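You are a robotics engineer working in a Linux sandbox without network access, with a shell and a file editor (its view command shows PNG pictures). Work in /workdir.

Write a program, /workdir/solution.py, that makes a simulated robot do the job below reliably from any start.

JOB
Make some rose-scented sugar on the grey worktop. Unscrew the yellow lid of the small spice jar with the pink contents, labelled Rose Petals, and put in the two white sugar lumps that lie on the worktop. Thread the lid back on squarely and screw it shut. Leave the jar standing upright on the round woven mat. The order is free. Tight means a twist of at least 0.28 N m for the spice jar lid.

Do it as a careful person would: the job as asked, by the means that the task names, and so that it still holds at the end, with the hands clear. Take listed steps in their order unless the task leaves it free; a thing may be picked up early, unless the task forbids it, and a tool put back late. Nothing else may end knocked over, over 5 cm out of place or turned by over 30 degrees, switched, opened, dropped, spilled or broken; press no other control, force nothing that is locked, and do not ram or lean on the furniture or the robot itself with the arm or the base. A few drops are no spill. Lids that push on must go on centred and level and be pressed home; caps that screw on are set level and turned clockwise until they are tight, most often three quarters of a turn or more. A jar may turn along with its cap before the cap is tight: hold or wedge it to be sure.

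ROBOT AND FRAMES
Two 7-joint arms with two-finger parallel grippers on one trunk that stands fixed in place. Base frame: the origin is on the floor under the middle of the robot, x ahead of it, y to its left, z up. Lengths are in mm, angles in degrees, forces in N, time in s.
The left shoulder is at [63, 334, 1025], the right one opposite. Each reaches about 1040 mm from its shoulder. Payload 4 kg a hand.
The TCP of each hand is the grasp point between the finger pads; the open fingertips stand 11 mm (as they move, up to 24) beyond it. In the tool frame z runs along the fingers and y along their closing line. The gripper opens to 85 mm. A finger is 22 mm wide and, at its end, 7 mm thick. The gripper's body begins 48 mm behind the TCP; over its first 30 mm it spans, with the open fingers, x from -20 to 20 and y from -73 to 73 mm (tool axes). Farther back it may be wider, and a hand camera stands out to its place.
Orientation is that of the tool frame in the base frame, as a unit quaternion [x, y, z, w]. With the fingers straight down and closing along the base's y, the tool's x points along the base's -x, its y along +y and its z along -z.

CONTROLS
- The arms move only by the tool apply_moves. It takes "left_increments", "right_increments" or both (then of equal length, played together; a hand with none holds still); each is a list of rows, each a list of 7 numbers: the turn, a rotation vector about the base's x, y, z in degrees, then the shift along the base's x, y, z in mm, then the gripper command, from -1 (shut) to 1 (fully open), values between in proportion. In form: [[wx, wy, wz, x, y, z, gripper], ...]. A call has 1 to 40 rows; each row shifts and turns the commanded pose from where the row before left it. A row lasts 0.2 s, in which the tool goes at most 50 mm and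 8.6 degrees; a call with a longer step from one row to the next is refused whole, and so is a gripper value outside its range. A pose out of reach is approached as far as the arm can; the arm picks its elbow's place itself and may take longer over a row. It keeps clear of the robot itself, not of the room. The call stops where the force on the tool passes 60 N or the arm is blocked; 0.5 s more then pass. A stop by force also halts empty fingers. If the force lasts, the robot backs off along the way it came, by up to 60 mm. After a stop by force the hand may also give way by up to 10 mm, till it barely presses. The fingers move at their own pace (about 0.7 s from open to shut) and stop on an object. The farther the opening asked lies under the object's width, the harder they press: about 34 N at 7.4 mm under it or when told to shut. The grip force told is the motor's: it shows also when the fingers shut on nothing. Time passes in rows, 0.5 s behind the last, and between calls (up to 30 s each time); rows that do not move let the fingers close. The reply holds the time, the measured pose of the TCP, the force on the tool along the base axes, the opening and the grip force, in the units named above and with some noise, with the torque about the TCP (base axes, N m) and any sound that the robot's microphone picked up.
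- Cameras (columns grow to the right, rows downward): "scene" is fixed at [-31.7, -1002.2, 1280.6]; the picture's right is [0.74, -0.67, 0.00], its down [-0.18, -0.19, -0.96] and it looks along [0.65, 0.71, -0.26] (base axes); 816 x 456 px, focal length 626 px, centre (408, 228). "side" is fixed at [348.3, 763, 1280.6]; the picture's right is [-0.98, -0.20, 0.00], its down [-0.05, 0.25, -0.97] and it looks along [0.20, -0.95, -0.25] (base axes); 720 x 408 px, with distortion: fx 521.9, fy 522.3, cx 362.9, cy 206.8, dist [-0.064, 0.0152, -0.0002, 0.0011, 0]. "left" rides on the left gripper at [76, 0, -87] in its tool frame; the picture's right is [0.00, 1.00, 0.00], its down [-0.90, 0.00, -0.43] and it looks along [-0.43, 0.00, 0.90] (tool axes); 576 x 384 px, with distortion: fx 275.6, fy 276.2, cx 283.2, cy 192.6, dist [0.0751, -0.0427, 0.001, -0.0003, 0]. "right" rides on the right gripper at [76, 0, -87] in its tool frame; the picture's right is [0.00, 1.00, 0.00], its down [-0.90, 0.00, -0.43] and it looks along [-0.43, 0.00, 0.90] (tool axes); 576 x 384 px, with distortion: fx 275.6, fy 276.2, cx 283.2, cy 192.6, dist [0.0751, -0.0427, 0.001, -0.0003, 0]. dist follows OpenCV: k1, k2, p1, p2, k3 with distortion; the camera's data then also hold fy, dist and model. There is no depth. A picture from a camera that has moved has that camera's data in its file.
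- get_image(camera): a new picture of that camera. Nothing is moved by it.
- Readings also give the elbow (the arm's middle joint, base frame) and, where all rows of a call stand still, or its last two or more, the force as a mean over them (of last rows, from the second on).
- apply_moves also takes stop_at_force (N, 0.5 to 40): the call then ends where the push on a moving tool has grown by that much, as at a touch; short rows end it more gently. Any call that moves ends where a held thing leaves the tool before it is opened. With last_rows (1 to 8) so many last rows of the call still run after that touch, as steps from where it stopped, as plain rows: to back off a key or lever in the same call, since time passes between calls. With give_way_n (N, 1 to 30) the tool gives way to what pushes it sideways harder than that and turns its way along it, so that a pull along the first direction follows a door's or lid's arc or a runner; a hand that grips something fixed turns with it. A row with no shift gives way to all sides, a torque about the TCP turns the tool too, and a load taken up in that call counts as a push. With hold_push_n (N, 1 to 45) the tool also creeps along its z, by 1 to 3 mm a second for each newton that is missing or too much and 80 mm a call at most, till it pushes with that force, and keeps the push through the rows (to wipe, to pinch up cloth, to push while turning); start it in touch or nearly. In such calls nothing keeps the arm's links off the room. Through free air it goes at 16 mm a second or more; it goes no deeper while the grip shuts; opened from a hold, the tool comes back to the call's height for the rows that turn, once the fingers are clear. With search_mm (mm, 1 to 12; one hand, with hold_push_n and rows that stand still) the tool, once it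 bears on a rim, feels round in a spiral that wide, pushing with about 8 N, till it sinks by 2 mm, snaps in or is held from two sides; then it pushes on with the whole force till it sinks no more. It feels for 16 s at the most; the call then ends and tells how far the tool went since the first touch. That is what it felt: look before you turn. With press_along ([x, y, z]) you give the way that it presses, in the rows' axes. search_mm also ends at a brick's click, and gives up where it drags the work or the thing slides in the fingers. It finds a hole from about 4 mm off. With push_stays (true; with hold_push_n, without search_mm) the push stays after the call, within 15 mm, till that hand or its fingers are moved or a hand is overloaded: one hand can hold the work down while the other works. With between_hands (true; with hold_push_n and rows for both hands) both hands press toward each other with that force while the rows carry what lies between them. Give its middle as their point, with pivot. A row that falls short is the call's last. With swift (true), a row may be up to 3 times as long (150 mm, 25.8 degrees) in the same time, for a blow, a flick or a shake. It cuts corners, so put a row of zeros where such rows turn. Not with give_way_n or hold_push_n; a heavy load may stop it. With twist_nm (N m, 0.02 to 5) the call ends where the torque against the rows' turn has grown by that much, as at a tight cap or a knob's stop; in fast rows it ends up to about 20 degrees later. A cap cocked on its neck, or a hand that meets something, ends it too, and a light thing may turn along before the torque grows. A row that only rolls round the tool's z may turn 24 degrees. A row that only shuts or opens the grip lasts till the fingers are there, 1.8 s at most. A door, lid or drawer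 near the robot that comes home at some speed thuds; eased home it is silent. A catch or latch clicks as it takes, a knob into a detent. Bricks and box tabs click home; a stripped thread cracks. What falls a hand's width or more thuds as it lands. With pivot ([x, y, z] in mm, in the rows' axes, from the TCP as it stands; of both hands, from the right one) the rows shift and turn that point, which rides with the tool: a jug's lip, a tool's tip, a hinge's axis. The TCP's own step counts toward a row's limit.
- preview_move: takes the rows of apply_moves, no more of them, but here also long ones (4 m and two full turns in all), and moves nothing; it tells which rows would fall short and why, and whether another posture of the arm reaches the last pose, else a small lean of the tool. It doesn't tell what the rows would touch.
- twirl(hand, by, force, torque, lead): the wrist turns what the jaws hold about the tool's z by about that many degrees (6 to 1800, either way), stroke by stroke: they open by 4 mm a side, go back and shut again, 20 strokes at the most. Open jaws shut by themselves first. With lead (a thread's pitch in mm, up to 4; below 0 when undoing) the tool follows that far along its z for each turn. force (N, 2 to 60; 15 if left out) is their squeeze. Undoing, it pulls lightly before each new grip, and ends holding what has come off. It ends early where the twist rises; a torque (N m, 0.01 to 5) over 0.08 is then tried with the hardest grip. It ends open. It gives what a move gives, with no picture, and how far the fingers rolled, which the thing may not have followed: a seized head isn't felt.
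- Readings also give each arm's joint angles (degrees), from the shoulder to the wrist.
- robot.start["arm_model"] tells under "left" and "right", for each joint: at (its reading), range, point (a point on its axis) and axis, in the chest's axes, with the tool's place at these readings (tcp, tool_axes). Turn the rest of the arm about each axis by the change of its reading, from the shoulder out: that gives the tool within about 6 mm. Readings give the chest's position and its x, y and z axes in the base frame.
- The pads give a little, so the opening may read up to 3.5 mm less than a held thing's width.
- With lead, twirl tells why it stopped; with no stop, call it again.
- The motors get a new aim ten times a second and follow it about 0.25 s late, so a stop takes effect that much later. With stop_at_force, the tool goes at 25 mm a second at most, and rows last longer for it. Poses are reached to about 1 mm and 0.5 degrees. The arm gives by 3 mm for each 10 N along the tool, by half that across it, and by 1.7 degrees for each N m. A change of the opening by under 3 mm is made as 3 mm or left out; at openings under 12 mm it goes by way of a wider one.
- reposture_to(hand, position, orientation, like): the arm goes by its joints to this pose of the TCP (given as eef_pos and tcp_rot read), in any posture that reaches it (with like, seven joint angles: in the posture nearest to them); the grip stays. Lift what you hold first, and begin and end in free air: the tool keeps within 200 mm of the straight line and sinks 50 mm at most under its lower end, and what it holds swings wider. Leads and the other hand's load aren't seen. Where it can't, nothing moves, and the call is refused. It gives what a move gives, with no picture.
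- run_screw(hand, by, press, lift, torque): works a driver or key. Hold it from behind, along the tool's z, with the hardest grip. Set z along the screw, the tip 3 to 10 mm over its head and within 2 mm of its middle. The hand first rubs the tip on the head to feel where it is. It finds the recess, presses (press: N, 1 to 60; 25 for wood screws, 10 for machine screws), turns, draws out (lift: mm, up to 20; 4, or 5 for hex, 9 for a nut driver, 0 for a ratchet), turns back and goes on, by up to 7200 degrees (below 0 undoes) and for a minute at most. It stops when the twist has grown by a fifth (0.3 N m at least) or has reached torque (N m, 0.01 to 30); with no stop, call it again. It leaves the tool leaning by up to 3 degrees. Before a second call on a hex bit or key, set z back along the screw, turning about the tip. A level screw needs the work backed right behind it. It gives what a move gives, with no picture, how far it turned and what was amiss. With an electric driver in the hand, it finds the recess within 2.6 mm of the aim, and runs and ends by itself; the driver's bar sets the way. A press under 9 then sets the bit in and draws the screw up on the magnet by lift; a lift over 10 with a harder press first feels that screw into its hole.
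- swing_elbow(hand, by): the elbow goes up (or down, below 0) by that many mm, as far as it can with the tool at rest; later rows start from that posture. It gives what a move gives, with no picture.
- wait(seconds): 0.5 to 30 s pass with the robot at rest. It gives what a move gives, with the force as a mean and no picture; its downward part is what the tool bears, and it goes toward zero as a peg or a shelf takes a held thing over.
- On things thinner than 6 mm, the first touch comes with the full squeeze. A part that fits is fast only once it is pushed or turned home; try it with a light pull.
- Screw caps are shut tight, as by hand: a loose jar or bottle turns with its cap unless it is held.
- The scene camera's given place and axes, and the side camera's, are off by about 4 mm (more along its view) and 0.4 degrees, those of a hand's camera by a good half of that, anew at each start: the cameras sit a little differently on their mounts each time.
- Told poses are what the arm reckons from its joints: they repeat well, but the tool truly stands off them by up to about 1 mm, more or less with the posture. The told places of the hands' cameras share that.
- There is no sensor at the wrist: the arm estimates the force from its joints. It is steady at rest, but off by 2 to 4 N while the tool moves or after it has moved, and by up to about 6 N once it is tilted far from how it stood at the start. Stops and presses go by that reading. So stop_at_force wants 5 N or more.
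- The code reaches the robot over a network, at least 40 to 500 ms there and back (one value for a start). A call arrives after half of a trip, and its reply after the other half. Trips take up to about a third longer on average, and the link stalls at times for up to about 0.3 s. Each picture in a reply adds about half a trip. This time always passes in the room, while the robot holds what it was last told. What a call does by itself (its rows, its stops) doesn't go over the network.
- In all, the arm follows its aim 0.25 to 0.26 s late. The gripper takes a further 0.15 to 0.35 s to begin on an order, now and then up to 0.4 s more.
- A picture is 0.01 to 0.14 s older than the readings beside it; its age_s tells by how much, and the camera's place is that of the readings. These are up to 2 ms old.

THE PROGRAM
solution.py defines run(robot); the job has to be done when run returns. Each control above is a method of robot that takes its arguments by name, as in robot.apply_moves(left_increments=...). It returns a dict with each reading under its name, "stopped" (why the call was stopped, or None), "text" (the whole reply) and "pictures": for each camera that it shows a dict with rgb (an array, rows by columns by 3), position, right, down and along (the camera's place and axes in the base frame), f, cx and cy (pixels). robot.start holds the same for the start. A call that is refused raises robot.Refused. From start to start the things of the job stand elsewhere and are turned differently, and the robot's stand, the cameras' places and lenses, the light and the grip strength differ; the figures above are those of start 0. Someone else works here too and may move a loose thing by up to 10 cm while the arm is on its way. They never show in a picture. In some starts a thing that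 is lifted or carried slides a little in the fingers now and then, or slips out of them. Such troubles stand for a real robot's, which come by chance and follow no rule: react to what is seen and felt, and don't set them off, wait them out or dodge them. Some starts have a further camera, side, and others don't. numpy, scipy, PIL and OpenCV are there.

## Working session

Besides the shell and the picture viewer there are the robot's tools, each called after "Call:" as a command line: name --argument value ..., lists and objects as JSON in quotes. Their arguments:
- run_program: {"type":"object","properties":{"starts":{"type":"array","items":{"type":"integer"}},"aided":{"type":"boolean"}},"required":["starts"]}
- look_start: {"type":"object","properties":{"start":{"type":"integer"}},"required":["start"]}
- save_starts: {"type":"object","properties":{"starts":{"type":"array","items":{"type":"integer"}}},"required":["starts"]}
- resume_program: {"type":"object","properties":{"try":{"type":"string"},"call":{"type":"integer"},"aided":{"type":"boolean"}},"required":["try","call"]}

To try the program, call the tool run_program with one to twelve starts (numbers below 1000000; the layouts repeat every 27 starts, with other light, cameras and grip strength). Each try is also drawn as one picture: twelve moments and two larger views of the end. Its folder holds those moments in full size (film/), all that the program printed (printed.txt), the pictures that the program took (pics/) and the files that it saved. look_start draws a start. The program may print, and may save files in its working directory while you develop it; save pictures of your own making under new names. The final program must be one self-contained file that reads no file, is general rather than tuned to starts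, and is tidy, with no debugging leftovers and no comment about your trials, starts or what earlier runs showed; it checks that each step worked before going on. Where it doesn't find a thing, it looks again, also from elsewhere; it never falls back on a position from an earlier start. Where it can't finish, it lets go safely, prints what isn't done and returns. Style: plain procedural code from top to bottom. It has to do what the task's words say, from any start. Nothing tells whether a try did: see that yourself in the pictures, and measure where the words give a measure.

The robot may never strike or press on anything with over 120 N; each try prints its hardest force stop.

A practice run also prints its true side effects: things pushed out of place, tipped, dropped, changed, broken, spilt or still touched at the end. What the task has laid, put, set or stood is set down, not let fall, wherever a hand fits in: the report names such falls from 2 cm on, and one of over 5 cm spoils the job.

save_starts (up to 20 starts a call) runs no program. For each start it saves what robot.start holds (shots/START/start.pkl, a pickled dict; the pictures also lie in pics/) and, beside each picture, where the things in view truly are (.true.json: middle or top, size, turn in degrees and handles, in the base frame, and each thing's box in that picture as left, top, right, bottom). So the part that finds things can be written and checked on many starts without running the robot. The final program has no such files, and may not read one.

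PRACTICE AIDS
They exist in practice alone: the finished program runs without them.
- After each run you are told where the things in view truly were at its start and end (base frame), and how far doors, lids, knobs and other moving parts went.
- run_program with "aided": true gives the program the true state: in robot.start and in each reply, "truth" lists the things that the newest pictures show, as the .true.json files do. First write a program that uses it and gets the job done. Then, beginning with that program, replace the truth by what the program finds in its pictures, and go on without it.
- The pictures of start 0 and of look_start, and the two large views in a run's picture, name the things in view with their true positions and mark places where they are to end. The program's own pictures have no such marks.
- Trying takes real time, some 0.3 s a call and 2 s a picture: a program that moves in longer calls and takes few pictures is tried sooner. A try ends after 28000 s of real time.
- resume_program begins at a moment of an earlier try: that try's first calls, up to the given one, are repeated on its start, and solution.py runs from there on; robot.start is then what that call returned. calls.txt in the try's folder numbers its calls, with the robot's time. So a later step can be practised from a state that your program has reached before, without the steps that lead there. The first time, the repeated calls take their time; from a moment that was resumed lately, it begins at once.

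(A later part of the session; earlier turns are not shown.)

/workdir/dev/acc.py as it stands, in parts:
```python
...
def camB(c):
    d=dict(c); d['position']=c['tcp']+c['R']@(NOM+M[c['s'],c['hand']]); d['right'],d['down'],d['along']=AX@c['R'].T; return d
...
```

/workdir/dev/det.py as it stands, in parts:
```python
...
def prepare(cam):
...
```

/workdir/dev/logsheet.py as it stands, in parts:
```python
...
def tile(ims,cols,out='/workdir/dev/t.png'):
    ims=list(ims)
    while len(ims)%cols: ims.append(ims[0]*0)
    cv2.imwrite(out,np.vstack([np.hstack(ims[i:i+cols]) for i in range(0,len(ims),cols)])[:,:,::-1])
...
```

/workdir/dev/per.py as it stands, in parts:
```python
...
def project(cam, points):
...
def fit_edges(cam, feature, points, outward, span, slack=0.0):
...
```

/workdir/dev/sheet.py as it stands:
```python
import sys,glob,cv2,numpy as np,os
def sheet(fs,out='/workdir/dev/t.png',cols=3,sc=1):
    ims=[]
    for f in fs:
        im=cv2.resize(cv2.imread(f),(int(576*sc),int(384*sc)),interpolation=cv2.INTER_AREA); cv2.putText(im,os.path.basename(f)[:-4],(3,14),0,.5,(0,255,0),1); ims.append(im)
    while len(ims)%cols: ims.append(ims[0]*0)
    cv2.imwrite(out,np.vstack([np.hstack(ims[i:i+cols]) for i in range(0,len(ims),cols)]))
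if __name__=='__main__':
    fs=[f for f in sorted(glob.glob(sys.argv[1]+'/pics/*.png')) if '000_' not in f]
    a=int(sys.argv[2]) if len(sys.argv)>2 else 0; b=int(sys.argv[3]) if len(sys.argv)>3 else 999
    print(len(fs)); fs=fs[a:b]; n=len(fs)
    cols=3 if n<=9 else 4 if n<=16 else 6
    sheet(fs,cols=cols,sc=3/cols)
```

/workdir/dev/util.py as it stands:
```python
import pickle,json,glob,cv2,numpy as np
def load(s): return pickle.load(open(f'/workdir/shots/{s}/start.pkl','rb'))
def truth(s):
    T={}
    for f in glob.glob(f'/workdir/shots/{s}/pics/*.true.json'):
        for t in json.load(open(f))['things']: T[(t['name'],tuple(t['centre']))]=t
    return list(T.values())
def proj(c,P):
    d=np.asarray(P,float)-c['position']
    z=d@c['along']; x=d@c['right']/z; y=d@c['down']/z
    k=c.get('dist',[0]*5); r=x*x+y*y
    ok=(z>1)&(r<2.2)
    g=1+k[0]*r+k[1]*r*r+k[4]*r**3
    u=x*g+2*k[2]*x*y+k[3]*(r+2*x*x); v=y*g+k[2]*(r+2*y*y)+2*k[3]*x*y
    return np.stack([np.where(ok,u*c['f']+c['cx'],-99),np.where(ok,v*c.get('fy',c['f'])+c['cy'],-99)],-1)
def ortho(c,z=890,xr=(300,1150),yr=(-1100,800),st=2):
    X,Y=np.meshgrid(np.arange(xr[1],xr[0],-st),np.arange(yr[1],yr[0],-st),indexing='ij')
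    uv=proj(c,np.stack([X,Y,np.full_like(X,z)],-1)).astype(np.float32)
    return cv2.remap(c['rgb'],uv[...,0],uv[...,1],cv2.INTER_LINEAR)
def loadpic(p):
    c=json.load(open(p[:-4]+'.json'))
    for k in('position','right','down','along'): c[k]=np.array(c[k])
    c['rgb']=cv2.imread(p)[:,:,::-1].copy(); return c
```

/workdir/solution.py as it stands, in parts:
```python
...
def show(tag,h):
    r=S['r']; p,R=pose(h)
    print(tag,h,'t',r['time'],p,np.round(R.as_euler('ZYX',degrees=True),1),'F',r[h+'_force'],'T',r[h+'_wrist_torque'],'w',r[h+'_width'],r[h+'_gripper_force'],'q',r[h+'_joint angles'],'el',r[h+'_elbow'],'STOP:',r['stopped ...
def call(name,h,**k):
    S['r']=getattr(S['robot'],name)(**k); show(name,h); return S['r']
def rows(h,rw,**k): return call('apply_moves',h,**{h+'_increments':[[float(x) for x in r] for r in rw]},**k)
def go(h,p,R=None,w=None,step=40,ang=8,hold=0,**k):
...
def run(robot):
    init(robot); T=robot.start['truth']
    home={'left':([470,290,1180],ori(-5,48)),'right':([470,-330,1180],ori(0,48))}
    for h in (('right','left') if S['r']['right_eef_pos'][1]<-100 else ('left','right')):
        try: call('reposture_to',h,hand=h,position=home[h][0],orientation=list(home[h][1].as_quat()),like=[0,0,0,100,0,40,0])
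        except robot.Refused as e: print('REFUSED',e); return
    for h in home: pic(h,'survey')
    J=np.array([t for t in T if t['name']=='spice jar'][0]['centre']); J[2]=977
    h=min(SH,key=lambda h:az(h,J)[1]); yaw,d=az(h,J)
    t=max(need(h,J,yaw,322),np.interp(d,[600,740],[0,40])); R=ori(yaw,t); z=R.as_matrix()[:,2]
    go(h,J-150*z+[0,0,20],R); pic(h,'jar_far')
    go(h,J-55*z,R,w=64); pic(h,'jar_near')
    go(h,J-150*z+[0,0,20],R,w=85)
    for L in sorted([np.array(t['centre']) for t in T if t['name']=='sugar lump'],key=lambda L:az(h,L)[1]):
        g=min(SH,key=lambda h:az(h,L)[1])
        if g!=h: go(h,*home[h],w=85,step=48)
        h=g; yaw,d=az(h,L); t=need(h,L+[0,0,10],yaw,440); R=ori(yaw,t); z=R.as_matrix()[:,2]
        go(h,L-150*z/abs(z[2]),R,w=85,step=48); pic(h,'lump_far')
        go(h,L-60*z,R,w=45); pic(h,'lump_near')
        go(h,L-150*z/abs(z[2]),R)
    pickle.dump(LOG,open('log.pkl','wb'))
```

View /workdir/dev/t.png

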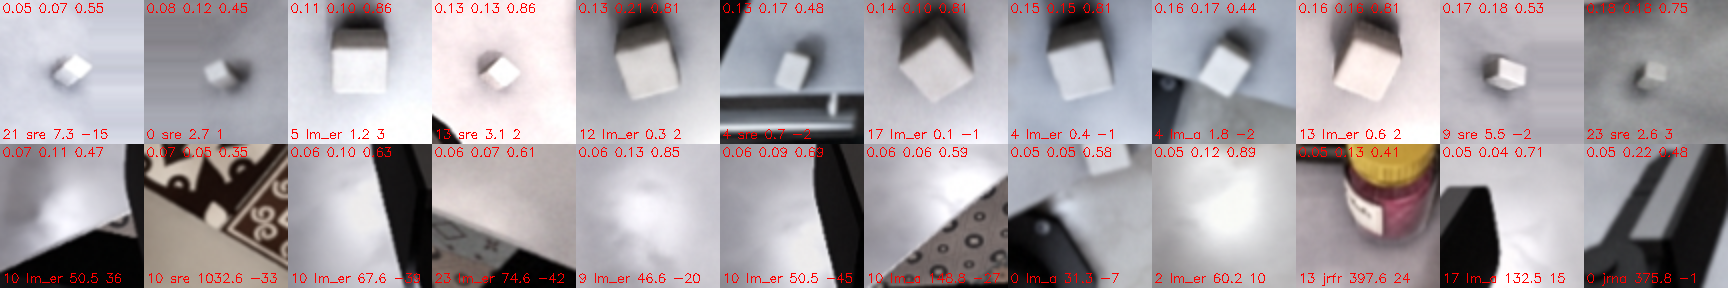

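```bash
cd /workdir
for r in runs/00[4-8]*; do echo $r $(ls $r/pics | grep png); done; python - <<'E'
import sys,glob; sys.path.insert(0,'dev')
from sheet import sheet
fs=[f for f in sorted(glob.glob('runs/00[4-8]*/pics/*.png')) if ('left' in f or 'right' in f) and '000_' not in f]
print(len(fs)); sheet(fs[:24],cols=6,sc=.55)
E
```

```text
runs/004_start24 000_left.png 000_right.png 000_scene.png 000_side.png 006_left.png 007_right.png 010_right.png 012_right.png 016_right.png 018_left.png 022_left.png 024_left.png 027_left.png
runs/005_start24 000_left.png 000_right.png 000_scene.png 000_side.png 008_left.png 011_left.png 012_right.png 013_side.png 020_left.png 022_left.png 023_right.png
runs/006_start24 024_right.png 030_right.png 033_right.png 035_right.png 037_right.png 041_right.png 046_right.png 048_right.png 051_right.png 052_left.png 054_left.png 056_left.png 060_left.png 062_left.png 063_right.png 068_right.png 073_left.png 076_left.png 078_left.png 081_left.png 083_left.png 085_left.png 088_left.png 090_left.png 092_left.png 095_left.png
runs/007_start24 072_left.png 075_left.png 078_left.png 082_left.png 085_left.png 088_left.png 092_left.png 095_left.png 103_left.png 106_left.png 109_left.png 113_left.png 116_left.png 119_left.png 123_left.png 126_left.png 129_left.png 133_left.png 137_left.png 140_left.png 142_left.png 144_left.png 146_left.png
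runs/008_start24 092_left.png 096_left.png 099_left.png 102_left.png 105_left.png 109_left.png 112_left.png 115_left.png 118_left.png 126_left.png 130_left.png 133_left.png 136_left.png 139_left.png 143_left.png 146_left.png 149_left.png 153_left.png 156_left.png 160_left.png 162_left.png 165_left.png 167_left.png 169_left.png
88
```

View /workdir/dev/t.png

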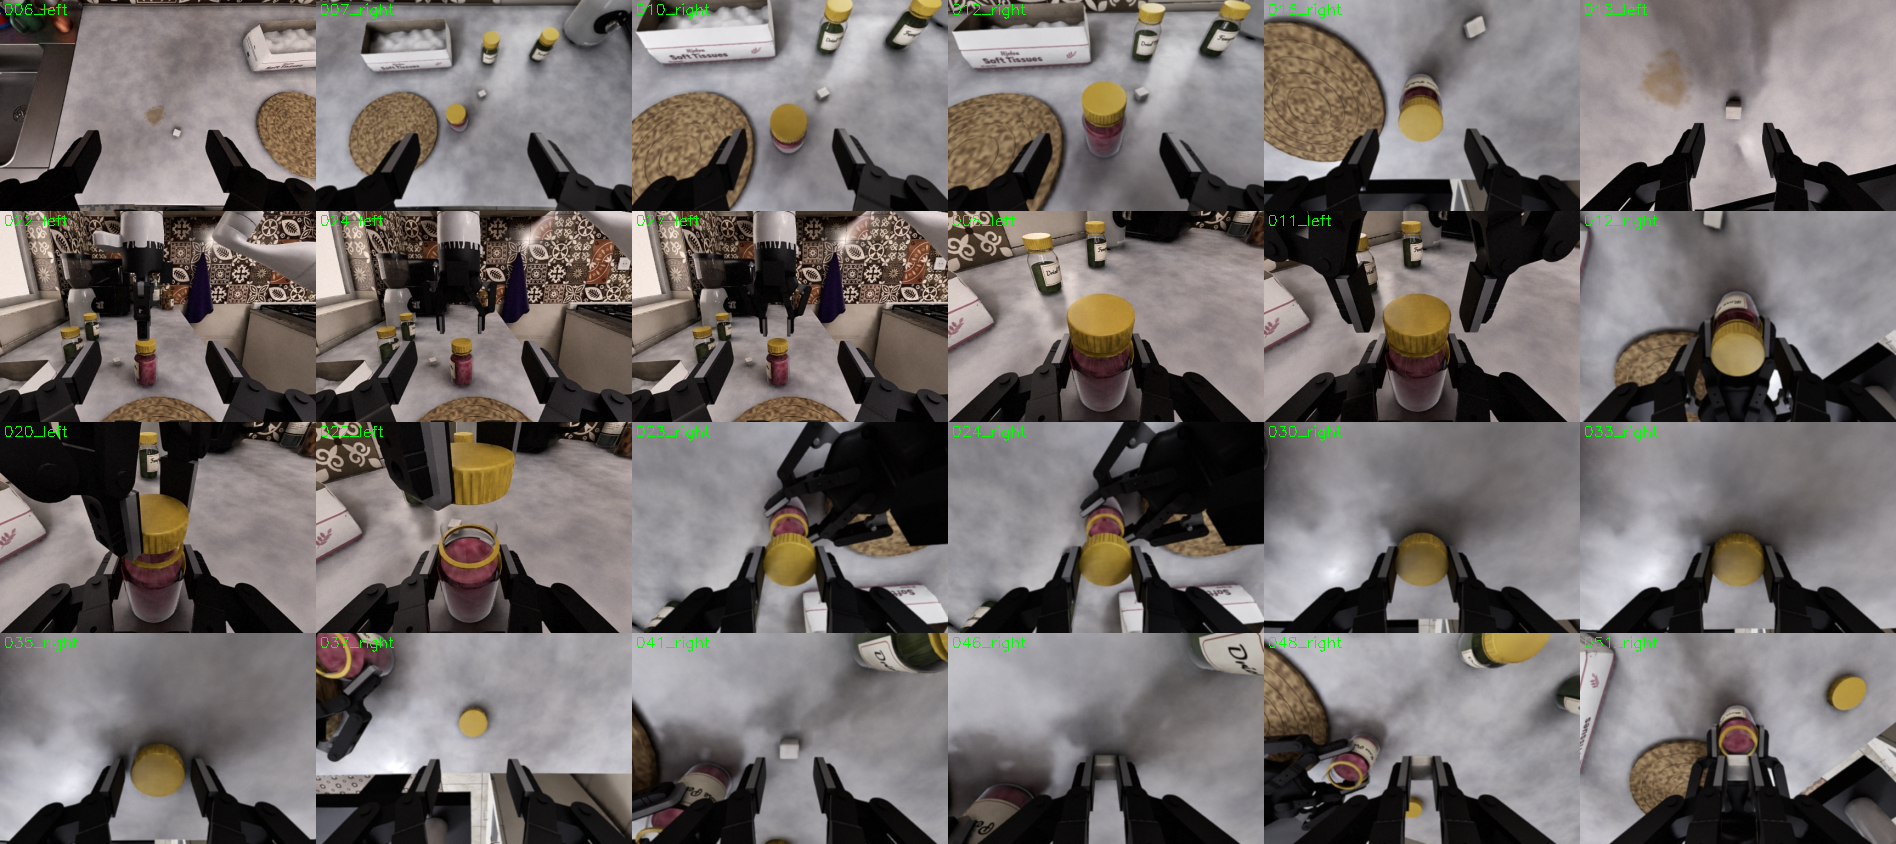

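```bash
cd /workdir/dev && cat > rg.py <<'E'
from util import *; from det import *; from logsheet import tile
np.set_printoptions(suppress=True,precision=2)
def P(f): return prepare(loadpic('/workdir/runs/'+f+'.png'))
a=P('005_start24/pics/008_left'); b=P('005_start24/pics/022_left'); c=P('006_start24/pics/051_right'); d=P('006_start24/pics/024_right'); e=P('006_start24/pics/048_right'); f=P('006_start24/pics/030_right')
top=np.array([608,-345,983.]); 
def cyl(cam,top,r,h):
    p=top+r*ROUND; p[((cam['position']-p)*ROUND).sum(1)>0,2]-=h; return p
for h in(17,18,19,20,21):
    sh,st=fit_edges(a,a['warm'],cyl(a,top,21,h),ROUND,(8,8,8)); print(h,sh,st.mean())
sh,st=fit_edges(a,a['warm'],cyl(a,top,21,19),ROUND,(8,8,8)); T=top+sh
def ring(cam,t,ro,ri,h): return np.vstack([cyl(cam,t,ro,h),t+ri*ROUND]),np.vstack([ROUND,-ROUND])
R=[]
for ro in(20,20.5,21,21.5):
  for ri in(16.5,17,17.5,18,18.5):
    for h in(2,3,4):
        o=[fit_edges(k,k['warm'],*ring(k,t-[0,0,16],ro,ri,h),s) for k,t,s in((b,T,(2,2,3)),(c,top,(8,8,0)))]
        R.append((sum(x[1].mean() for x in o),ro,ri,h,o[0][0],o[1][0]))
R.sort(key=lambda r:-r[0]); [print(r) for r in R[:5]]
def crop(k,ctr,pts=[]):
    im=cv2.resize(k['rgb'][ctr[1]-70:ctr[1]+70,ctr[0]-70:ctr[0]+70],None,fx=4,fy=4,interpolation=cv2.INTER_CUBIC)
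    for p in pts: cv2.circle(im,tuple(np.round((project(k,p)-ctr+70.5)*4-.5).astype(int).tolist()),1,(0,0,255),-1)
    return im
r=R[0]
tile([crop(a,(280,215),cyl(a,T,21,19)),crop(b,(280,215),ring(b,T-[0,0,16]+r[4],*r[1:4])[0]),crop(c,(288,215),ring(c,top-[0,0,16]+r[5],*r[1:4])[0]),crop(d,(288,225)),crop(e,(288,235)),crop(f,(288,245))],3)
E
python rg.py
```

```text
17 [-0.72  1.2  -0.35] 0.19075765
18 [-0.13  0.64 -0.75] 0.2040476
19 [ 0.48  0.   -1.2 ] 0.20882992
20 [ 0.93 -0.64 -1.52] 0.20870747
21 [ 1.6  -1.28 -1.95] 0.20283075
(np.float32(0.33692157), 21, 18, 2, array([ 0.52, -0.92, -1.83]), array([-3.33, -0.8 ,  0.  ]))
(np.float32(0.32884863), 21.5, 18.5, 2, array([ 1.78, -2.36, -3.72]), array([-3.65, -0.67,  0.  ]))
(np.float32(0.3262531), 21.5, 18, 2, array([ 1.4, -1.9, -3.3]), array([-3.52, -0.67,  0.  ]))
(np.float32(0.32387298), 21, 17.5, 2, array([ 0.28, -0.58, -1.62]), array([-3.33, -0.8 ,  0.  ]))
(np.float32(0.3226551), 21, 18.5, 2, array([ 1.1 , -1.48, -2.52]), array([-3.39, -0.8 ,  0.  ]))
```

View /workdir/dev/t.png

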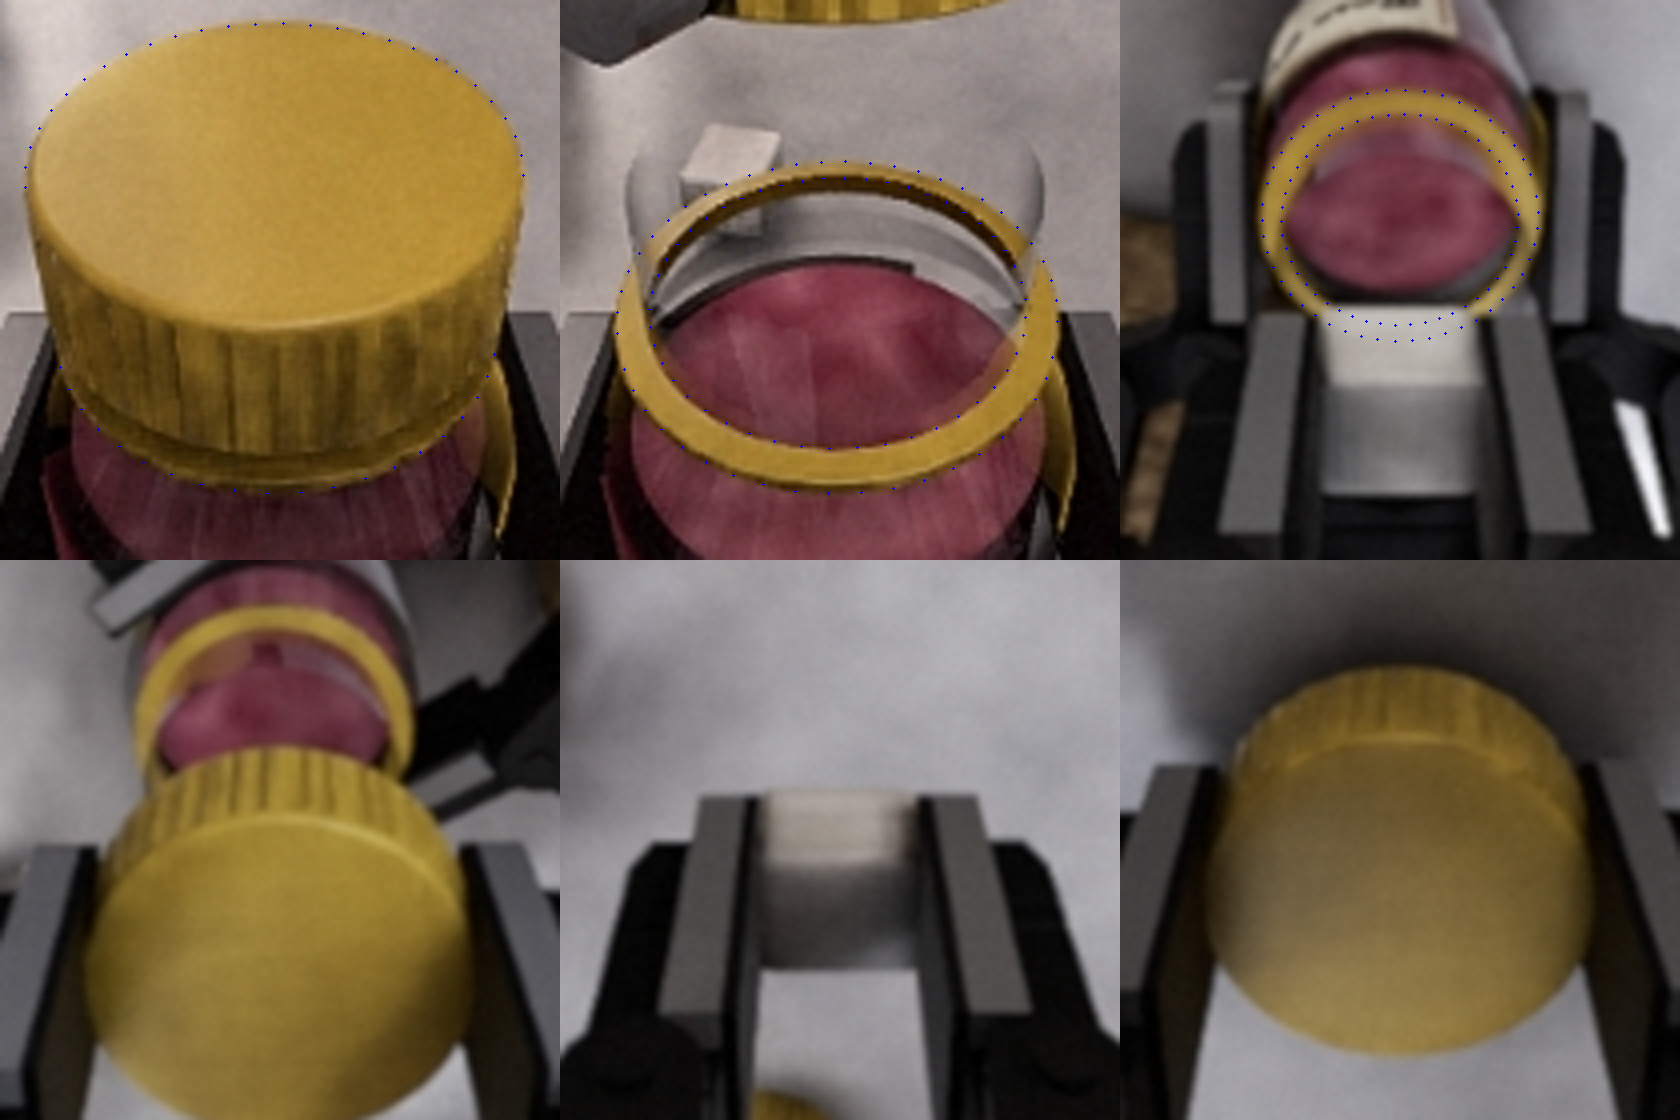

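```bash
cd /workdir/dev && cat > main.py <<'E'
"""Rose-scented sugar: open the Rose Petals jar, put two lumps in, shut it, leave it on the mat.

A place is [x, y, z] in the base frame; the place of a thing is the middle of its underside.
A pose is [x, y, z, yaw, tilt]: the TCP, the heading of the hand and its lean from straight down.
"""
import cv2
import numpy as np
from scipy import ndimage
from scipy.spatial.transform import Rotation

# Sizes of the worktop and the things on it (mm).
WORKTOP = 890.0
MAT_RADIUS, MAT_HEIGHT = 112.0, 8.0
JAR_RADIUS, RIM_HEIGHT, SHUT_HEIGHT = 24.0, 90.0, 93.0
LID_RADIUS, LID_HEIGHT = 21.0, 15.0
LUMP_HALF, LUMP_HEIGHT = 8.6, 15.0
THREAD_LEAD, THREAD_RISE = 4.0, 3.0
TIGHT_NM = 0.45

# The yellow walls of each thing: radius (below 0 for an inner wall), top, height.
YELLOW_WALLS = {
    "shut jar": [(LID_RADIUS, SHUT_HEIGHT, 19.0)],
    "open jar": [(LID_RADIUS, 76.0, 2.0), (-18.0, 76.0, 2.0)],
    "lid": [(LID_RADIUS, LID_HEIGHT, LID_HEIGHT)],
}

# The robot. Poses are those of the left hand; the right one mirrors them.
SHOULDERS = {"left": np.array([60.0, 330.0, 1025.0]), "right": np.array([60.0, -330.0, 1025.0])}
OTHER = {"left": "right", "right": "left"}
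WRIST_TO_TCP, WRIST_REACH = 310.0, 718.0
OPEN = 85.0
TOUCH_N = 7.0
CLEAR_HEIGHT = WORKTOP + 150
REST = [400, 450, 1180, 15, 30]
VIEWS = [[600, 380, 1230, 8, 55], [430, 300, 1180, 0, 34], [520, 130, 1220, -22, 46],
         [400, 150, 1180, -25, 30], [520, 560, 1220, 25, 45], [380, 560, 1180, 30, 28]]
HAND_CORNERS = np.array([[x, side * y, z] for side in (-1, 1) for xs, y, z in (
    ((-11, 11), 28, 20), ((-20, 20), 45, -15), ((-20, 20), 62, -40), ((-38, 38), 40, -70),
    ((-58, 97), 25, -80)) for x in xs], float)

UP = np.array([0.0, 0.0, 1.0])
CELL = 4.0
GRID = np.stack(np.meshgrid(np.arange(150, 1250, CELL), np.arange(-1000, 1000, CELL), [WORKTOP],
                            indexing="ij"), -1)[:, :, 0]

ROBOT = {}  # the robot, its last readings, the openings asked for and the cameras' mounts
SCENE = {}  # where things were last seen, and how far the job has come


# ---------------------------------------------------------------- geometry

def heading(degrees):
    angle = np.radians(degrees)
    return np.stack([np.cos(angle), np.sin(angle), 0 * angle], -1)


def apart(a, b):
    """Level distance between places."""
    return np.linalg.norm(a[..., :2] - b[..., :2], axis=-1)


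def bearing(hand, place):
    x, y = place[:2] - SHOULDERS[hand][:2]
    return np.degrees(np.arctan2(y, x))


def rotation_of(pose):
    return Rotation.from_euler("ZYX", [pose[3], -pose[4], 180], degrees=True)


def aim(place, ahead, yaw, tilt):
    """The pose that has the place on the tool's axis, so far ahead of the TCP."""
    axis = np.sin(np.radians(tilt)) * heading(yaw) - np.cos(np.radians(tilt)) * UP
    return np.array([*(place - ahead * axis), yaw, tilt])


def backed(pose, by):
    return aim(pose[:3], by, *pose[3:])


def raised(pose, by):
    return pose + [0, 0, by, 0, 0]


def mirrored(hand, pose):
    return np.array(pose, float) * (1 if hand == "left" else np.array([1, -1, 1, -1, 1]))


def in_reach(hand, pose):
    return np.linalg.norm(backed(pose, WRIST_TO_TCP)[:3] - SHOULDERS[hand]) < WRIST_REACH


def most_upright(hand, place, ahead, least_tilt=0):
    """Aim at the place from the shoulder's side, leaning no more than the reach asks for."""
    for tilt in np.arange(least_tilt, 62, 2):
        pose = aim(place, ahead, bearing(hand, place), tilt)
        if in_reach(hand, pose):
            break
    return pose


def nearest_hand(place):
    return min(SHOULDERS, key=lambda hand: apart(SHOULDERS[hand], place))


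def grounded(place):
    """The point of the worktop or the mat that lies under the place."""
    on_mat = SCENE["mat"] is not None and apart(place, SCENE["mat"]) < MAT_RADIUS
    return np.array([place[0], place[1], WORKTOP + MAT_HEIGHT * on_mat])


def room_at(places):
    """Distance from the nearest tall thing, the jar aside, or from the worktop's edge."""
    cells = (places[..., :2] - GRID[0, 0, :2]) / CELL
    return ndimage.map_coordinates(SCENE["room"], np.moveaxis(cells, -1, 0), order=1)


# ---------------------------------------------------------------- moving

def command(control, **arguments):
    ROBOT["readings"] = getattr(ROBOT["robot"], control)(**arguments)
    return ROBOT["readings"]


def reading(hand, name):
    return np.array(ROBOT["readings"][f"{hand}_{name}"], float)


def tcp(hand):
    return reading(hand, "eef_pos"), Rotation.from_quat(reading(hand, "tcp_rot"))


def shift_by(hand, shift, turn=(0, 0, 0), opening=None, speed=240, **options):
    """Go along a straight line, easing in and out. False if the robot stopped on the way."""
    if opening is not None:
        ROBOT["opening"][hand] = opening
    grip = 2 * ROBOT["opening"][hand] / OPEN - 1
    count = int(max(np.linalg.norm(shift) / (0.2 * speed), np.linalg.norm(turn) / 8.4)) + 1
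    shares = [1] if count == 1 else [1 / 3, 2 / 3] + [1] * (count - 2) + [2 / 3, 1 / 3]
    step = np.array([*turn, *shift]) / count
    rows = [[*(share * step).tolist(), float(grip)] for share in shares + [0]]
    for first in range(0, len(rows), 40):
        increments = {f"{hand}_increments": rows[first:first + 40]}
        if command("apply_moves", **increments, **options)["stopped"]:
            return False
    return True


def way_to(hand, pose):
    position, rotation = tcp(hand)
    return pose[:3] - position, (rotation_of(pose) * rotation.inv()).as_rotvec(degrees=True)


def move(hand, pose, **options):
    """Go straight to the pose, and tell whether the hand got there."""
    shift_by(hand, *way_to(hand, pose), **options)
    return all(np.linalg.norm(rest) < 4 for rest in way_to(hand, pose))


def creep(hand, pose):
    """Go slowly to the pose, stopping at a touch, and take out what error remains."""
    if not move(hand, pose, stop_at_force=TOUCH_N):
        return False
    if not ROBOT["readings"]["stopped"] and np.linalg.norm(way_to(hand, pose)[0]) > 0.6:
        move(hand, pose)
    return True


def reposture(hand, pose):
    """Go to the pose with the elbow up and the wrist in the middle of its range."""
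    command("reposture_to", hand=hand, position=pose[:3].tolist(),
            orientation=rotation_of(pose).as_quat().tolist(), like=[0, 0, 0, 100, 0, 40, 0])


def travel(hand, pose, opening=OPEN):
    """Bring an empty hand to a pose in free air."""
    if not move(hand, pose, opening=opening):
        shift_by(hand, max(0, CLEAR_HEIGHT + 60 - tcp(hand)[0][2]) * UP)
        reposture(hand, mirrored(hand, REST))
        if not move(hand, pose):
            raise RuntimeError(f"the {hand} hand cannot get to {np.round(pose[:3])}")


def rest(hand):
    pose = mirrored(hand, REST)
    if np.linalg.norm(way_to(hand, pose)[0]) > 10:
        travel(hand, pose)


def set_fingers(hand, opening):
    shift_by(hand, np.zeros(3), opening=opening)


def holds(hand, width):
    return abs(reading(hand, "width") - width) < 4.5


def let_go(hand, opening):
    """Open the fingers and draw the hand up, clear of all that stands on the worktop."""
    set_fingers(hand, opening)
    position, rotation = tcp(hand)
    rise = max(CLEAR_HEIGHT - position[2], 20)
    shift_by(hand, rise * (UP - 0.6 * rotation.apply(UP) * [1, 1, 0]), speed=150)


def put_down(hand, gap):
    """Lower what the hand carries by about the gap, until it stands, and let go of it."""
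    if gap > 30:
        shift_by(hand, (20 - gap) * UP, speed=150)
    shift_by(hand, -(min(gap, 30) + 6) * UP, stop_at_force=TOUCH_N)
    let_go(hand, min(OPEN, reading(hand, "width") + 22))


# ---------------------------------------------------------------- pictures

def project(camera, places):
    rays = places - camera["position"]
    depth = np.maximum(rays @ camera["along"], 1e-3)
    x, y = rays @ camera["right"] / depth, rays @ camera["down"] / depth
    k1, k2, p1, p2, k3 = camera.get("dist", np.zeros(5))
    r2 = np.minimum(x * x + y * y, 2.0)
    gain = 1 + r2 * (k1 + r2 * (k2 + r2 * k3))
    u = x * (gain + 2 * p1 * y) + p2 * (r2 + 2 * x * x)
    v = y * (gain + 2 * p2 * x) + p1 * (r2 + 2 * y * y)
    pixels = np.stack([u * camera["f"] + camera["cx"],
                       v * camera.get("fy", camera["f"]) + camera["cy"]], -1)
    return np.where(r2[..., None] < 2.0, pixels, -99.0)


def sample(image, pixels):
    return ndimage.map_coordinates(image, [pixels[..., 1], pixels[..., 0]], order=1, cval=np.nan)


def seen_at(camera, layer, places):
    """A layer of the picture, read at a two-dimensional array of places."""
    pixels = project(camera, places).astype(np.float32)
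    return cv2.remap(camera[layer].astype(np.float32), pixels, None, cv2.INTER_LINEAR)


def patch(middle, reach, height):
    """A level square of places, 2 mm apart."""
    steps = np.arange(-reach, reach, 2.0)
    return middle + np.stack(np.meshgrid(steps, steps, [height], indexing="ij"), -1)[:, :, 0]


def ring_mask(outer, inner=-1):
    size = int(outer)
    radius = np.hypot(*np.mgrid[-size:size + 1, -size:size + 1])
    return (radius <= outer) & (radius > inner)


def mean_within(image, outer, inner=-1):
    mask = ring_mask(outer, inner)
    return cv2.filter2D(image, -1, mask / mask.sum())


def peaks(score, least):
    """The cells of the highest local maxima."""
    cells = np.argwhere((score == ndimage.maximum_filter(score, 11)) & (score > least))
    return sorted(map(tuple, cells), key=lambda cell: -score[cell])[:8]


def fit_outline(camera, layer, points, outward, span, slack=0.0):
    """Shift an outline, within the span, to where the layer falls off across it.

    Returns the shift and the fall at each point.
    """
    normals = project(camera, points + outward) - project(camera, points)
    scale = np.linalg.norm(normals, axis=-1, keepdims=True) + 1e-6
    shift, span = np.zeros(3), np.array(span, float)
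    while span.max() > 0.25:
        axes = [np.linspace(-half, half, 9 if half else 1) for half in span]
        shifts = shift + np.stack(np.meshgrid(*axes), -1).reshape(-1, 3)
        pixels = project(camera, points + shifts[:, None])
        across = normals / scale * max(1.0, np.median(scale) * max(slack, span.max() / 4))
        falls = np.nan_to_num(sample(camera[layer], pixels - across)
                              - sample(camera[layer], pixels + across))
        best = np.argmax(np.sqrt(np.maximum(falls, 0) + 0.01).sum(1))
        shift, span = shifts[best], span / 2.5
    return shift, falls[best]


def mount_of(hand, picture):
    """The hand's camera in the tool frame, as the robot tells it."""
    position, rotation = tcp(hand)
    mount = dict(picture, position=picture["position"] - position, error=np.zeros(3))
    for name in ("position", "right", "down", "along"):
        mount[name] = rotation.inv().apply(np.array(mount[name]))
    mount["dark"] = 1 - picture["rgb"].mean(2) / 255
    return mount


def calibrate(mount, rgb):
    """Find how far the camera sits off its told place, from the outline of the open pads."""
    mount["dark"] = np.minimum(mount["dark"], 1 - rgb.mean(2) / 255)
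    points, outward = [], []
    for side in (-1, 1):
        y = side * OPEN / 2
        points += [[x, y, 11.5] for x in np.linspace(-5, 6, 10)]
        points += [[-11, y, z] for z in np.linspace(-23, -1, 10)]
        points += [[8.7, y + side * out, 11.5] for out in np.linspace(1, 5, 10)]
        outward += [[0, -side, 0]] * 20 + [[1, 0, 0]] * 10
    mount["error"], _ = fit_outline(mount, "dark", np.array(points), np.array(outward), (8, 8, 8))


def colour_layers(rgb):
    """Sort the pixels by colour, taking the worktop's grey as white."""
    rgb = rgb.astype(np.float32) + 2
    grey = rgb.mean(2)
    tint = np.ptp(rgb, axis=2) / grey
    bright = grey >= np.median(grey)
    plain = bright & (tint <= max(0.3, np.percentile(tint[bright], 5)))
    rgb = cv2.GaussianBlur(rgb / np.median(rgb[plain], axis=0), (0, 0), 0.7)
    grey = rgb.mean(2)
    hue, tint, value = np.moveaxis(cv2.cvtColor(rgb, cv2.COLOR_RGB2HSV), 2, 0)
    smooth = ndimage.gaussian_gradient_magnitude(np.log(grey), 1.0) < 0.028
    smooth = ndimage.binary_erosion(smooth & (tint < 0.25) & (value > 0.3), iterations=2)
    regions, _ = ndimage.label(smooth)
    sizes = np.bincount(regions.ravel(), smooth.ravel())
    return {
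        "grey": grey,
        "tint": tint,
        "warm": rgb[..., 1] - rgb[..., 2],
        "bare": ndimage.binary_dilation((sizes > 0.3 * sizes.max())[regions], iterations=3),
        "yellow": (hue > 33) & (hue < 66) & (value > 0.25)
                  & (tint > np.interp(hue, [38, 50], [0.72, 0.4])),
        "straw": (hue > 24) & (hue < 48) & (tint > 0.3) & (tint < 0.72) & (value > 0.2),
        "pink": (hue > 310) & (tint > 0.3) & (value > 0.15),
    }


def look(hand):
    """Take a picture with the hand's camera; returns its layers and its place in the room."""
    picture = ROBOT["robot"].get_image(camera=hand)["pictures"][hand]
    mount = ROBOT["mount"][hand]
    if reading(hand, "width") > OPEN - 0.6:
        calibrate(mount, picture["rgb"])
    position, rotation = tcp(hand)
    camera = dict(picture, **colour_layers(picture["rgb"]))
    camera["position"] = position + rotation.apply(mount["position"] - mount["error"])
    for name in ("right", "down", "along"):
        camera[name] = rotation.apply(mount[name])
    return camera


# ---------------------------------------------------------------- finding things

def foot_of(camera, point, height):
    """Where a thing stands if its part at this height is seen in line with the point."""
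    ray = point - camera["position"]
    return grounded(point + ray * (grounded(point)[2] + height - point[2]) / ray[2])


def fit_yellow(camera, kind, place, span):
    """Fit the outline of a thing's yellow part; returns its place and the share that fits."""
    around = heading(np.arange(0, 360, 7.5))
    points, outward = [], []
    for radius, top, height in YELLOW_WALLS[kind]:
        edge = place + top * UP + radius * around
        edge[((camera["position"] - edge) * around).sum(1) > 0, 2] -= height
        points.append(edge)
        outward.append(around)
    shift, falls = fit_outline(camera, "warm", np.vstack(points), np.vstack(outward), span)
    return place + shift, np.mean(falls > 0.04)


def pink_share(camera, jar):
    """How much of the jar's near side looks pink."""
    around = heading(np.arange(0, 360, 7.5))
    facing = around[around @ (camera["position"] - jar) >= 0]
    return seen_at(camera, "pink", jar + 20 * facing + np.arange(8, 58, 4)[:, None, None] * UP).mean()


def find_yellow(camera, kind, expected, reach=180):
    """The place of the shut jar, the open jar or the loose lid, or None."""
    _, top, height = YELLOW_WALLS[kind][0]
    points = patch(expected, reach, top - height / 2)
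    outer, inner, span = (11, 8.5, 5) if kind == "open jar" else (13, -1, 12)
    found = []
    for cell in peaks(mean_within(seen_at(camera, "yellow", points), outer, inner), 0.2):
        foot = foot_of(camera, points[cell], top - height / 2)
        place, share = fit_yellow(camera, kind, foot, (span, span, 0))
        known = kind == "lid" or apart(place, expected) < 12
        if share > (0.45 if kind == "open jar" else 0.7) and (known or pink_share(camera, place) > 0.12):
            found.append((share - apart(place, expected) / 2000, place))
    return max(found, key=lambda item: item[0])[1] if found else None


def find_mat(cameras):
    """The middle of the straw-coloured disc, or None."""
    straw = np.max([seen_at(camera, "straw", GRID + MAT_HEIGHT * UP) for camera in cameras], 0)
    bare = np.max([seen_at(camera, "bare", GRID) for camera in cameras], 0)
    radius = MAT_RADIUS / CELL
    score = mean_within(straw - bare, radius) - 0.55 * mean_within(straw - bare, 1.25 * radius, radius)
    cells = peaks(score, 0.6)
    return GRID[cells[0]] if cells else None


def fit_lump(camera, place):
    """Fit the outline of a lump's top; returns its contrast, its place and its yaw."""
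    fits = []
    along = np.tile(np.linspace(-6.5, 6.5, 6), 4)[:, None]
    for yaw in range(0, 90, 6):
        outward = heading(yaw + np.repeat([0, 90, 180, 270], 6))
        points = place + LUMP_HEIGHT * UP + LUMP_HALF * outward + along * np.cross(UP, outward)
        shift, falls = fit_outline(camera, "grey", points, outward, (5, 5, 0), slack=1.2)
        fits.append((np.exp(np.log(np.clip(falls, 0.005, 0.5)).mean()), place + shift, yaw))
    return max(fits, key=lambda fit: fit[0])


def find_lumps(camera, middle, reach):
    """Small white squares that stand out from the worktop or the mat: score, place and yaw."""
    points = patch(middle, reach, LUMP_HEIGHT)
    grey, tint, bare, straw = (seen_at(camera, layer, points) for layer in ("grey", "tint", "bare", "straw"))
    ground = bare
    if SCENE["mat"] is not None:
        ground = bare + straw * (apart(points, SCENE["mat"]) < MAT_RADIUS + 10)
    alone = np.clip(2 * mean_within(ground, 20) - 0.5, 0, 1) * (1 - mean_within(bare, 5))
    lighter = (ndimage.minimum_filter(grey, footprint=ring_mask(2))
               - ndimage.percentile_filter(grey, 65, footprint=ring_mask(6.2, 5.2)))
    white = (mean_within(tint, 3) < 0.22) & (grey > 0.55)
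    lumps = []
    for cell in peaks(cv2.GaussianBlur(lighter * alone * white, (0, 0), 1), 0.01):
        contrast, place, yaw = fit_lump(camera, foot_of(camera, points[cell], LUMP_HEIGHT))
        if contrast * alone[cell] > 0.06:
            lumps.append((contrast * alone[cell], place, yaw))
    return lumps


def distinct_lumps(lumps, least):
    """The places of the lumps with such a score, each once, the clearest first."""
    places = []
    for score, place, _ in sorted(lumps, key=lambda lump: -lump[0]):
        if score > least and all(apart(place, other) > 16 for other in places + SCENE["not lumps"]):
            places.append(place)
    return places


def overviews(hands):
    """Look over the worktop from one place after another; yields the pictures of each round."""
    for view in VIEWS:
        cameras = []
        for hand in hands:
            travel(hand, mirrored(hand, view))
            cameras.append(look(hand))
            if view[1] < 250:
                rest(hand)
        yield cameras


def middle_of(camera):
    return foot_of(camera, camera["position"] + camera["along"], 0)


def search(kind, hands):
    """Look for the jar or the lid all over the worktop."""
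    for cameras in overviews(hands):
        for camera in cameras:
            place = find_yellow(camera, kind, middle_of(camera), 550)
            if place is not None:
                return place
    raise RuntimeError(f"the {kind} is nowhere to be seen")


def map_room(cameras):
    """Note how far each place is from anything that is not worktop, mat, lump or the jar."""
    free = np.max([seen_at(camera, "bare", GRID) for camera in cameras], 0) > 0.5
    free |= (apart(GRID, SCENE["mat"]) < MAT_RADIUS + 22) | (apart(GRID, SCENE["jar"]) < 48)
    blocked = ndimage.binary_opening(~free, ring_mask(22 / CELL))
    SCENE["room"] = CELL * (ndimage.distance_transform_edt(~blocked)
                            - ndimage.distance_transform_edt(blocked))


def survey(lump_count):
    """Find the mat, the jar and the lumps, looking from more places while any is missing."""
    cameras, lumps, jar = [], [], None
    for newest in overviews(SHOULDERS):
        cameras += newest
        SCENE["mat"] = find_mat(cameras)
        for camera in newest:
            lumps += find_lumps(camera, middle_of(camera), 500)
            if jar is None:
                jar = find_yellow(camera, SCENE["jar kind"], middle_of(camera), 550)
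        complete = jar is not None and SCENE["mat"] is not None
        if complete and len(cameras) >= 4 and len(distinct_lumps(lumps, 0.1)) >= lump_count:
            break
    if not complete:
        raise RuntimeError("the jar or the mat is nowhere to be seen")
    SCENE["jar"] = grounded(jar)
    SCENE["lumps"] = distinct_lumps(lumps, 0.1) or distinct_lumps(lumps, 0)[:lump_count]
    map_room(cameras)


def home_in(hand, kind, pose_for, opening):
    """Hover by the jar or the lid until it is seen where it was expected; returns its place."""
    name = kind.split()[-1]
    for _ in range(6):
        expected = SCENE[name]
        travel(hand, pose_for(expected), opening)
        place = find_yellow(look(hand), kind, expected)
        SCENE[name] = search(kind, [hand]) if place is None else place
        if place is not None and apart(place, expected) < 8:
            return place
    raise RuntimeError(f"the {kind} cannot be made out from close by")


# ---------------------------------------------------------------- planning

def outside(values, low, high=np.inf):
    return np.maximum(low - values, 0) + np.maximum(values - high, 0)


def cheapest(cost):
    return grounded(GRID[np.unravel_index(np.argmin(cost), cost.shape)])


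def strain(twister, places):
    """How badly places suit this hand to work from above and the other one from the side."""
    above, beside = (apart(places, SHOULDERS[hand]) for hand in (twister, OTHER[twister]))
    return 10 * (outside(above, 420, 620) + outside(beside, 630, 940)) + 0.2 * outside(above, 420, 570)


def work_spot():
    """Where both hands can work on the jar: on the mat if that is within their reach."""
    off = apart(GRID, SCENE["mat"])
    cost = np.minimum(strain("left", GRID), strain("right", GRID))
    cost += 0.1 * off + outside(off, 0, 35) + 3 * outside(SCENE["room"], 80)
    cost += 1000 * ((off > MAT_RADIUS - 45) & (off < MAT_RADIUS + 45))
    for lump in SCENE["lumps"]:
        cost += 3 * outside(apart(GRID, lump), 115)
    return cheapest(cost)


def mat_middle():
    return grounded(SCENE["mat"])


def lid_spot(twister):
    """A free place for the lid, out of the way of the jar, the lumps and the holding hand."""
    jar = SCENE["jar"]
    holding_hand = jar - 150 * heading(bearing(OTHER[twister], jar))
    cost = 0.2 * apart(GRID, jar) + 3 * outside(apart(GRID, SHOULDERS[twister]), 400, 610)
    cost += 3 * outside(SCENE["room"], 80) + 5 * outside(apart(GRID, SCENE["mat"]), MAT_RADIUS + 50)
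    cost += 3 * outside(apart(GRID, jar), 150) + 2 * outside(apart(GRID, holding_hand), 220)
    for lump in SCENE["lumps"]:
        cost += 3 * outside(apart(GRID, lump), 85)
    return cheapest(cost)


def low_way(start, goal):
    """The corners of a way on which the jar passes beside all tall things, or None."""
    detours = [start + length * heading(yaw) for length in (80, 160) for yaw in range(0, 360, 20)]
    detours.sort(key=lambda via: apart(start, via) + apart(via, goal))
    for corners in [[goal]] + [[via, goal] for via in detours]:
        line = np.vstack([np.linspace(a, b, 60) for a, b in zip([start] + corners, corners)])
        room = room_at(line)
        if np.all(room > np.minimum(JAR_RADIUS + 22, room[0] - 3 + 0.3 * apart(line, start))):
            return corners
    return None


def crowding(pose):
    """How far the hand at this pose would reach into the jar or other tall things."""
    corners = pose[:3] + rotation_of(pose).apply(HAND_CORNERS)
    corners = corners[corners[:, 2] < WORKTOP + 105]
    by_jar = apart(corners, SCENE["jar"]) - JAR_RADIUS
    return outside(room_at(corners), 5).max() + 3 * outside(by_jar, 12).max()


def lump_grip(place, yaw, tilt):
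    """The pose in which the fingertips hold the upper part of a lump."""
    return aim(place + 10.5 * UP, 20, yaw, tilt)


def over_mouth(hand, tilt, gap):
    """The pose that holds a lump upright, so far above the jar's rim."""
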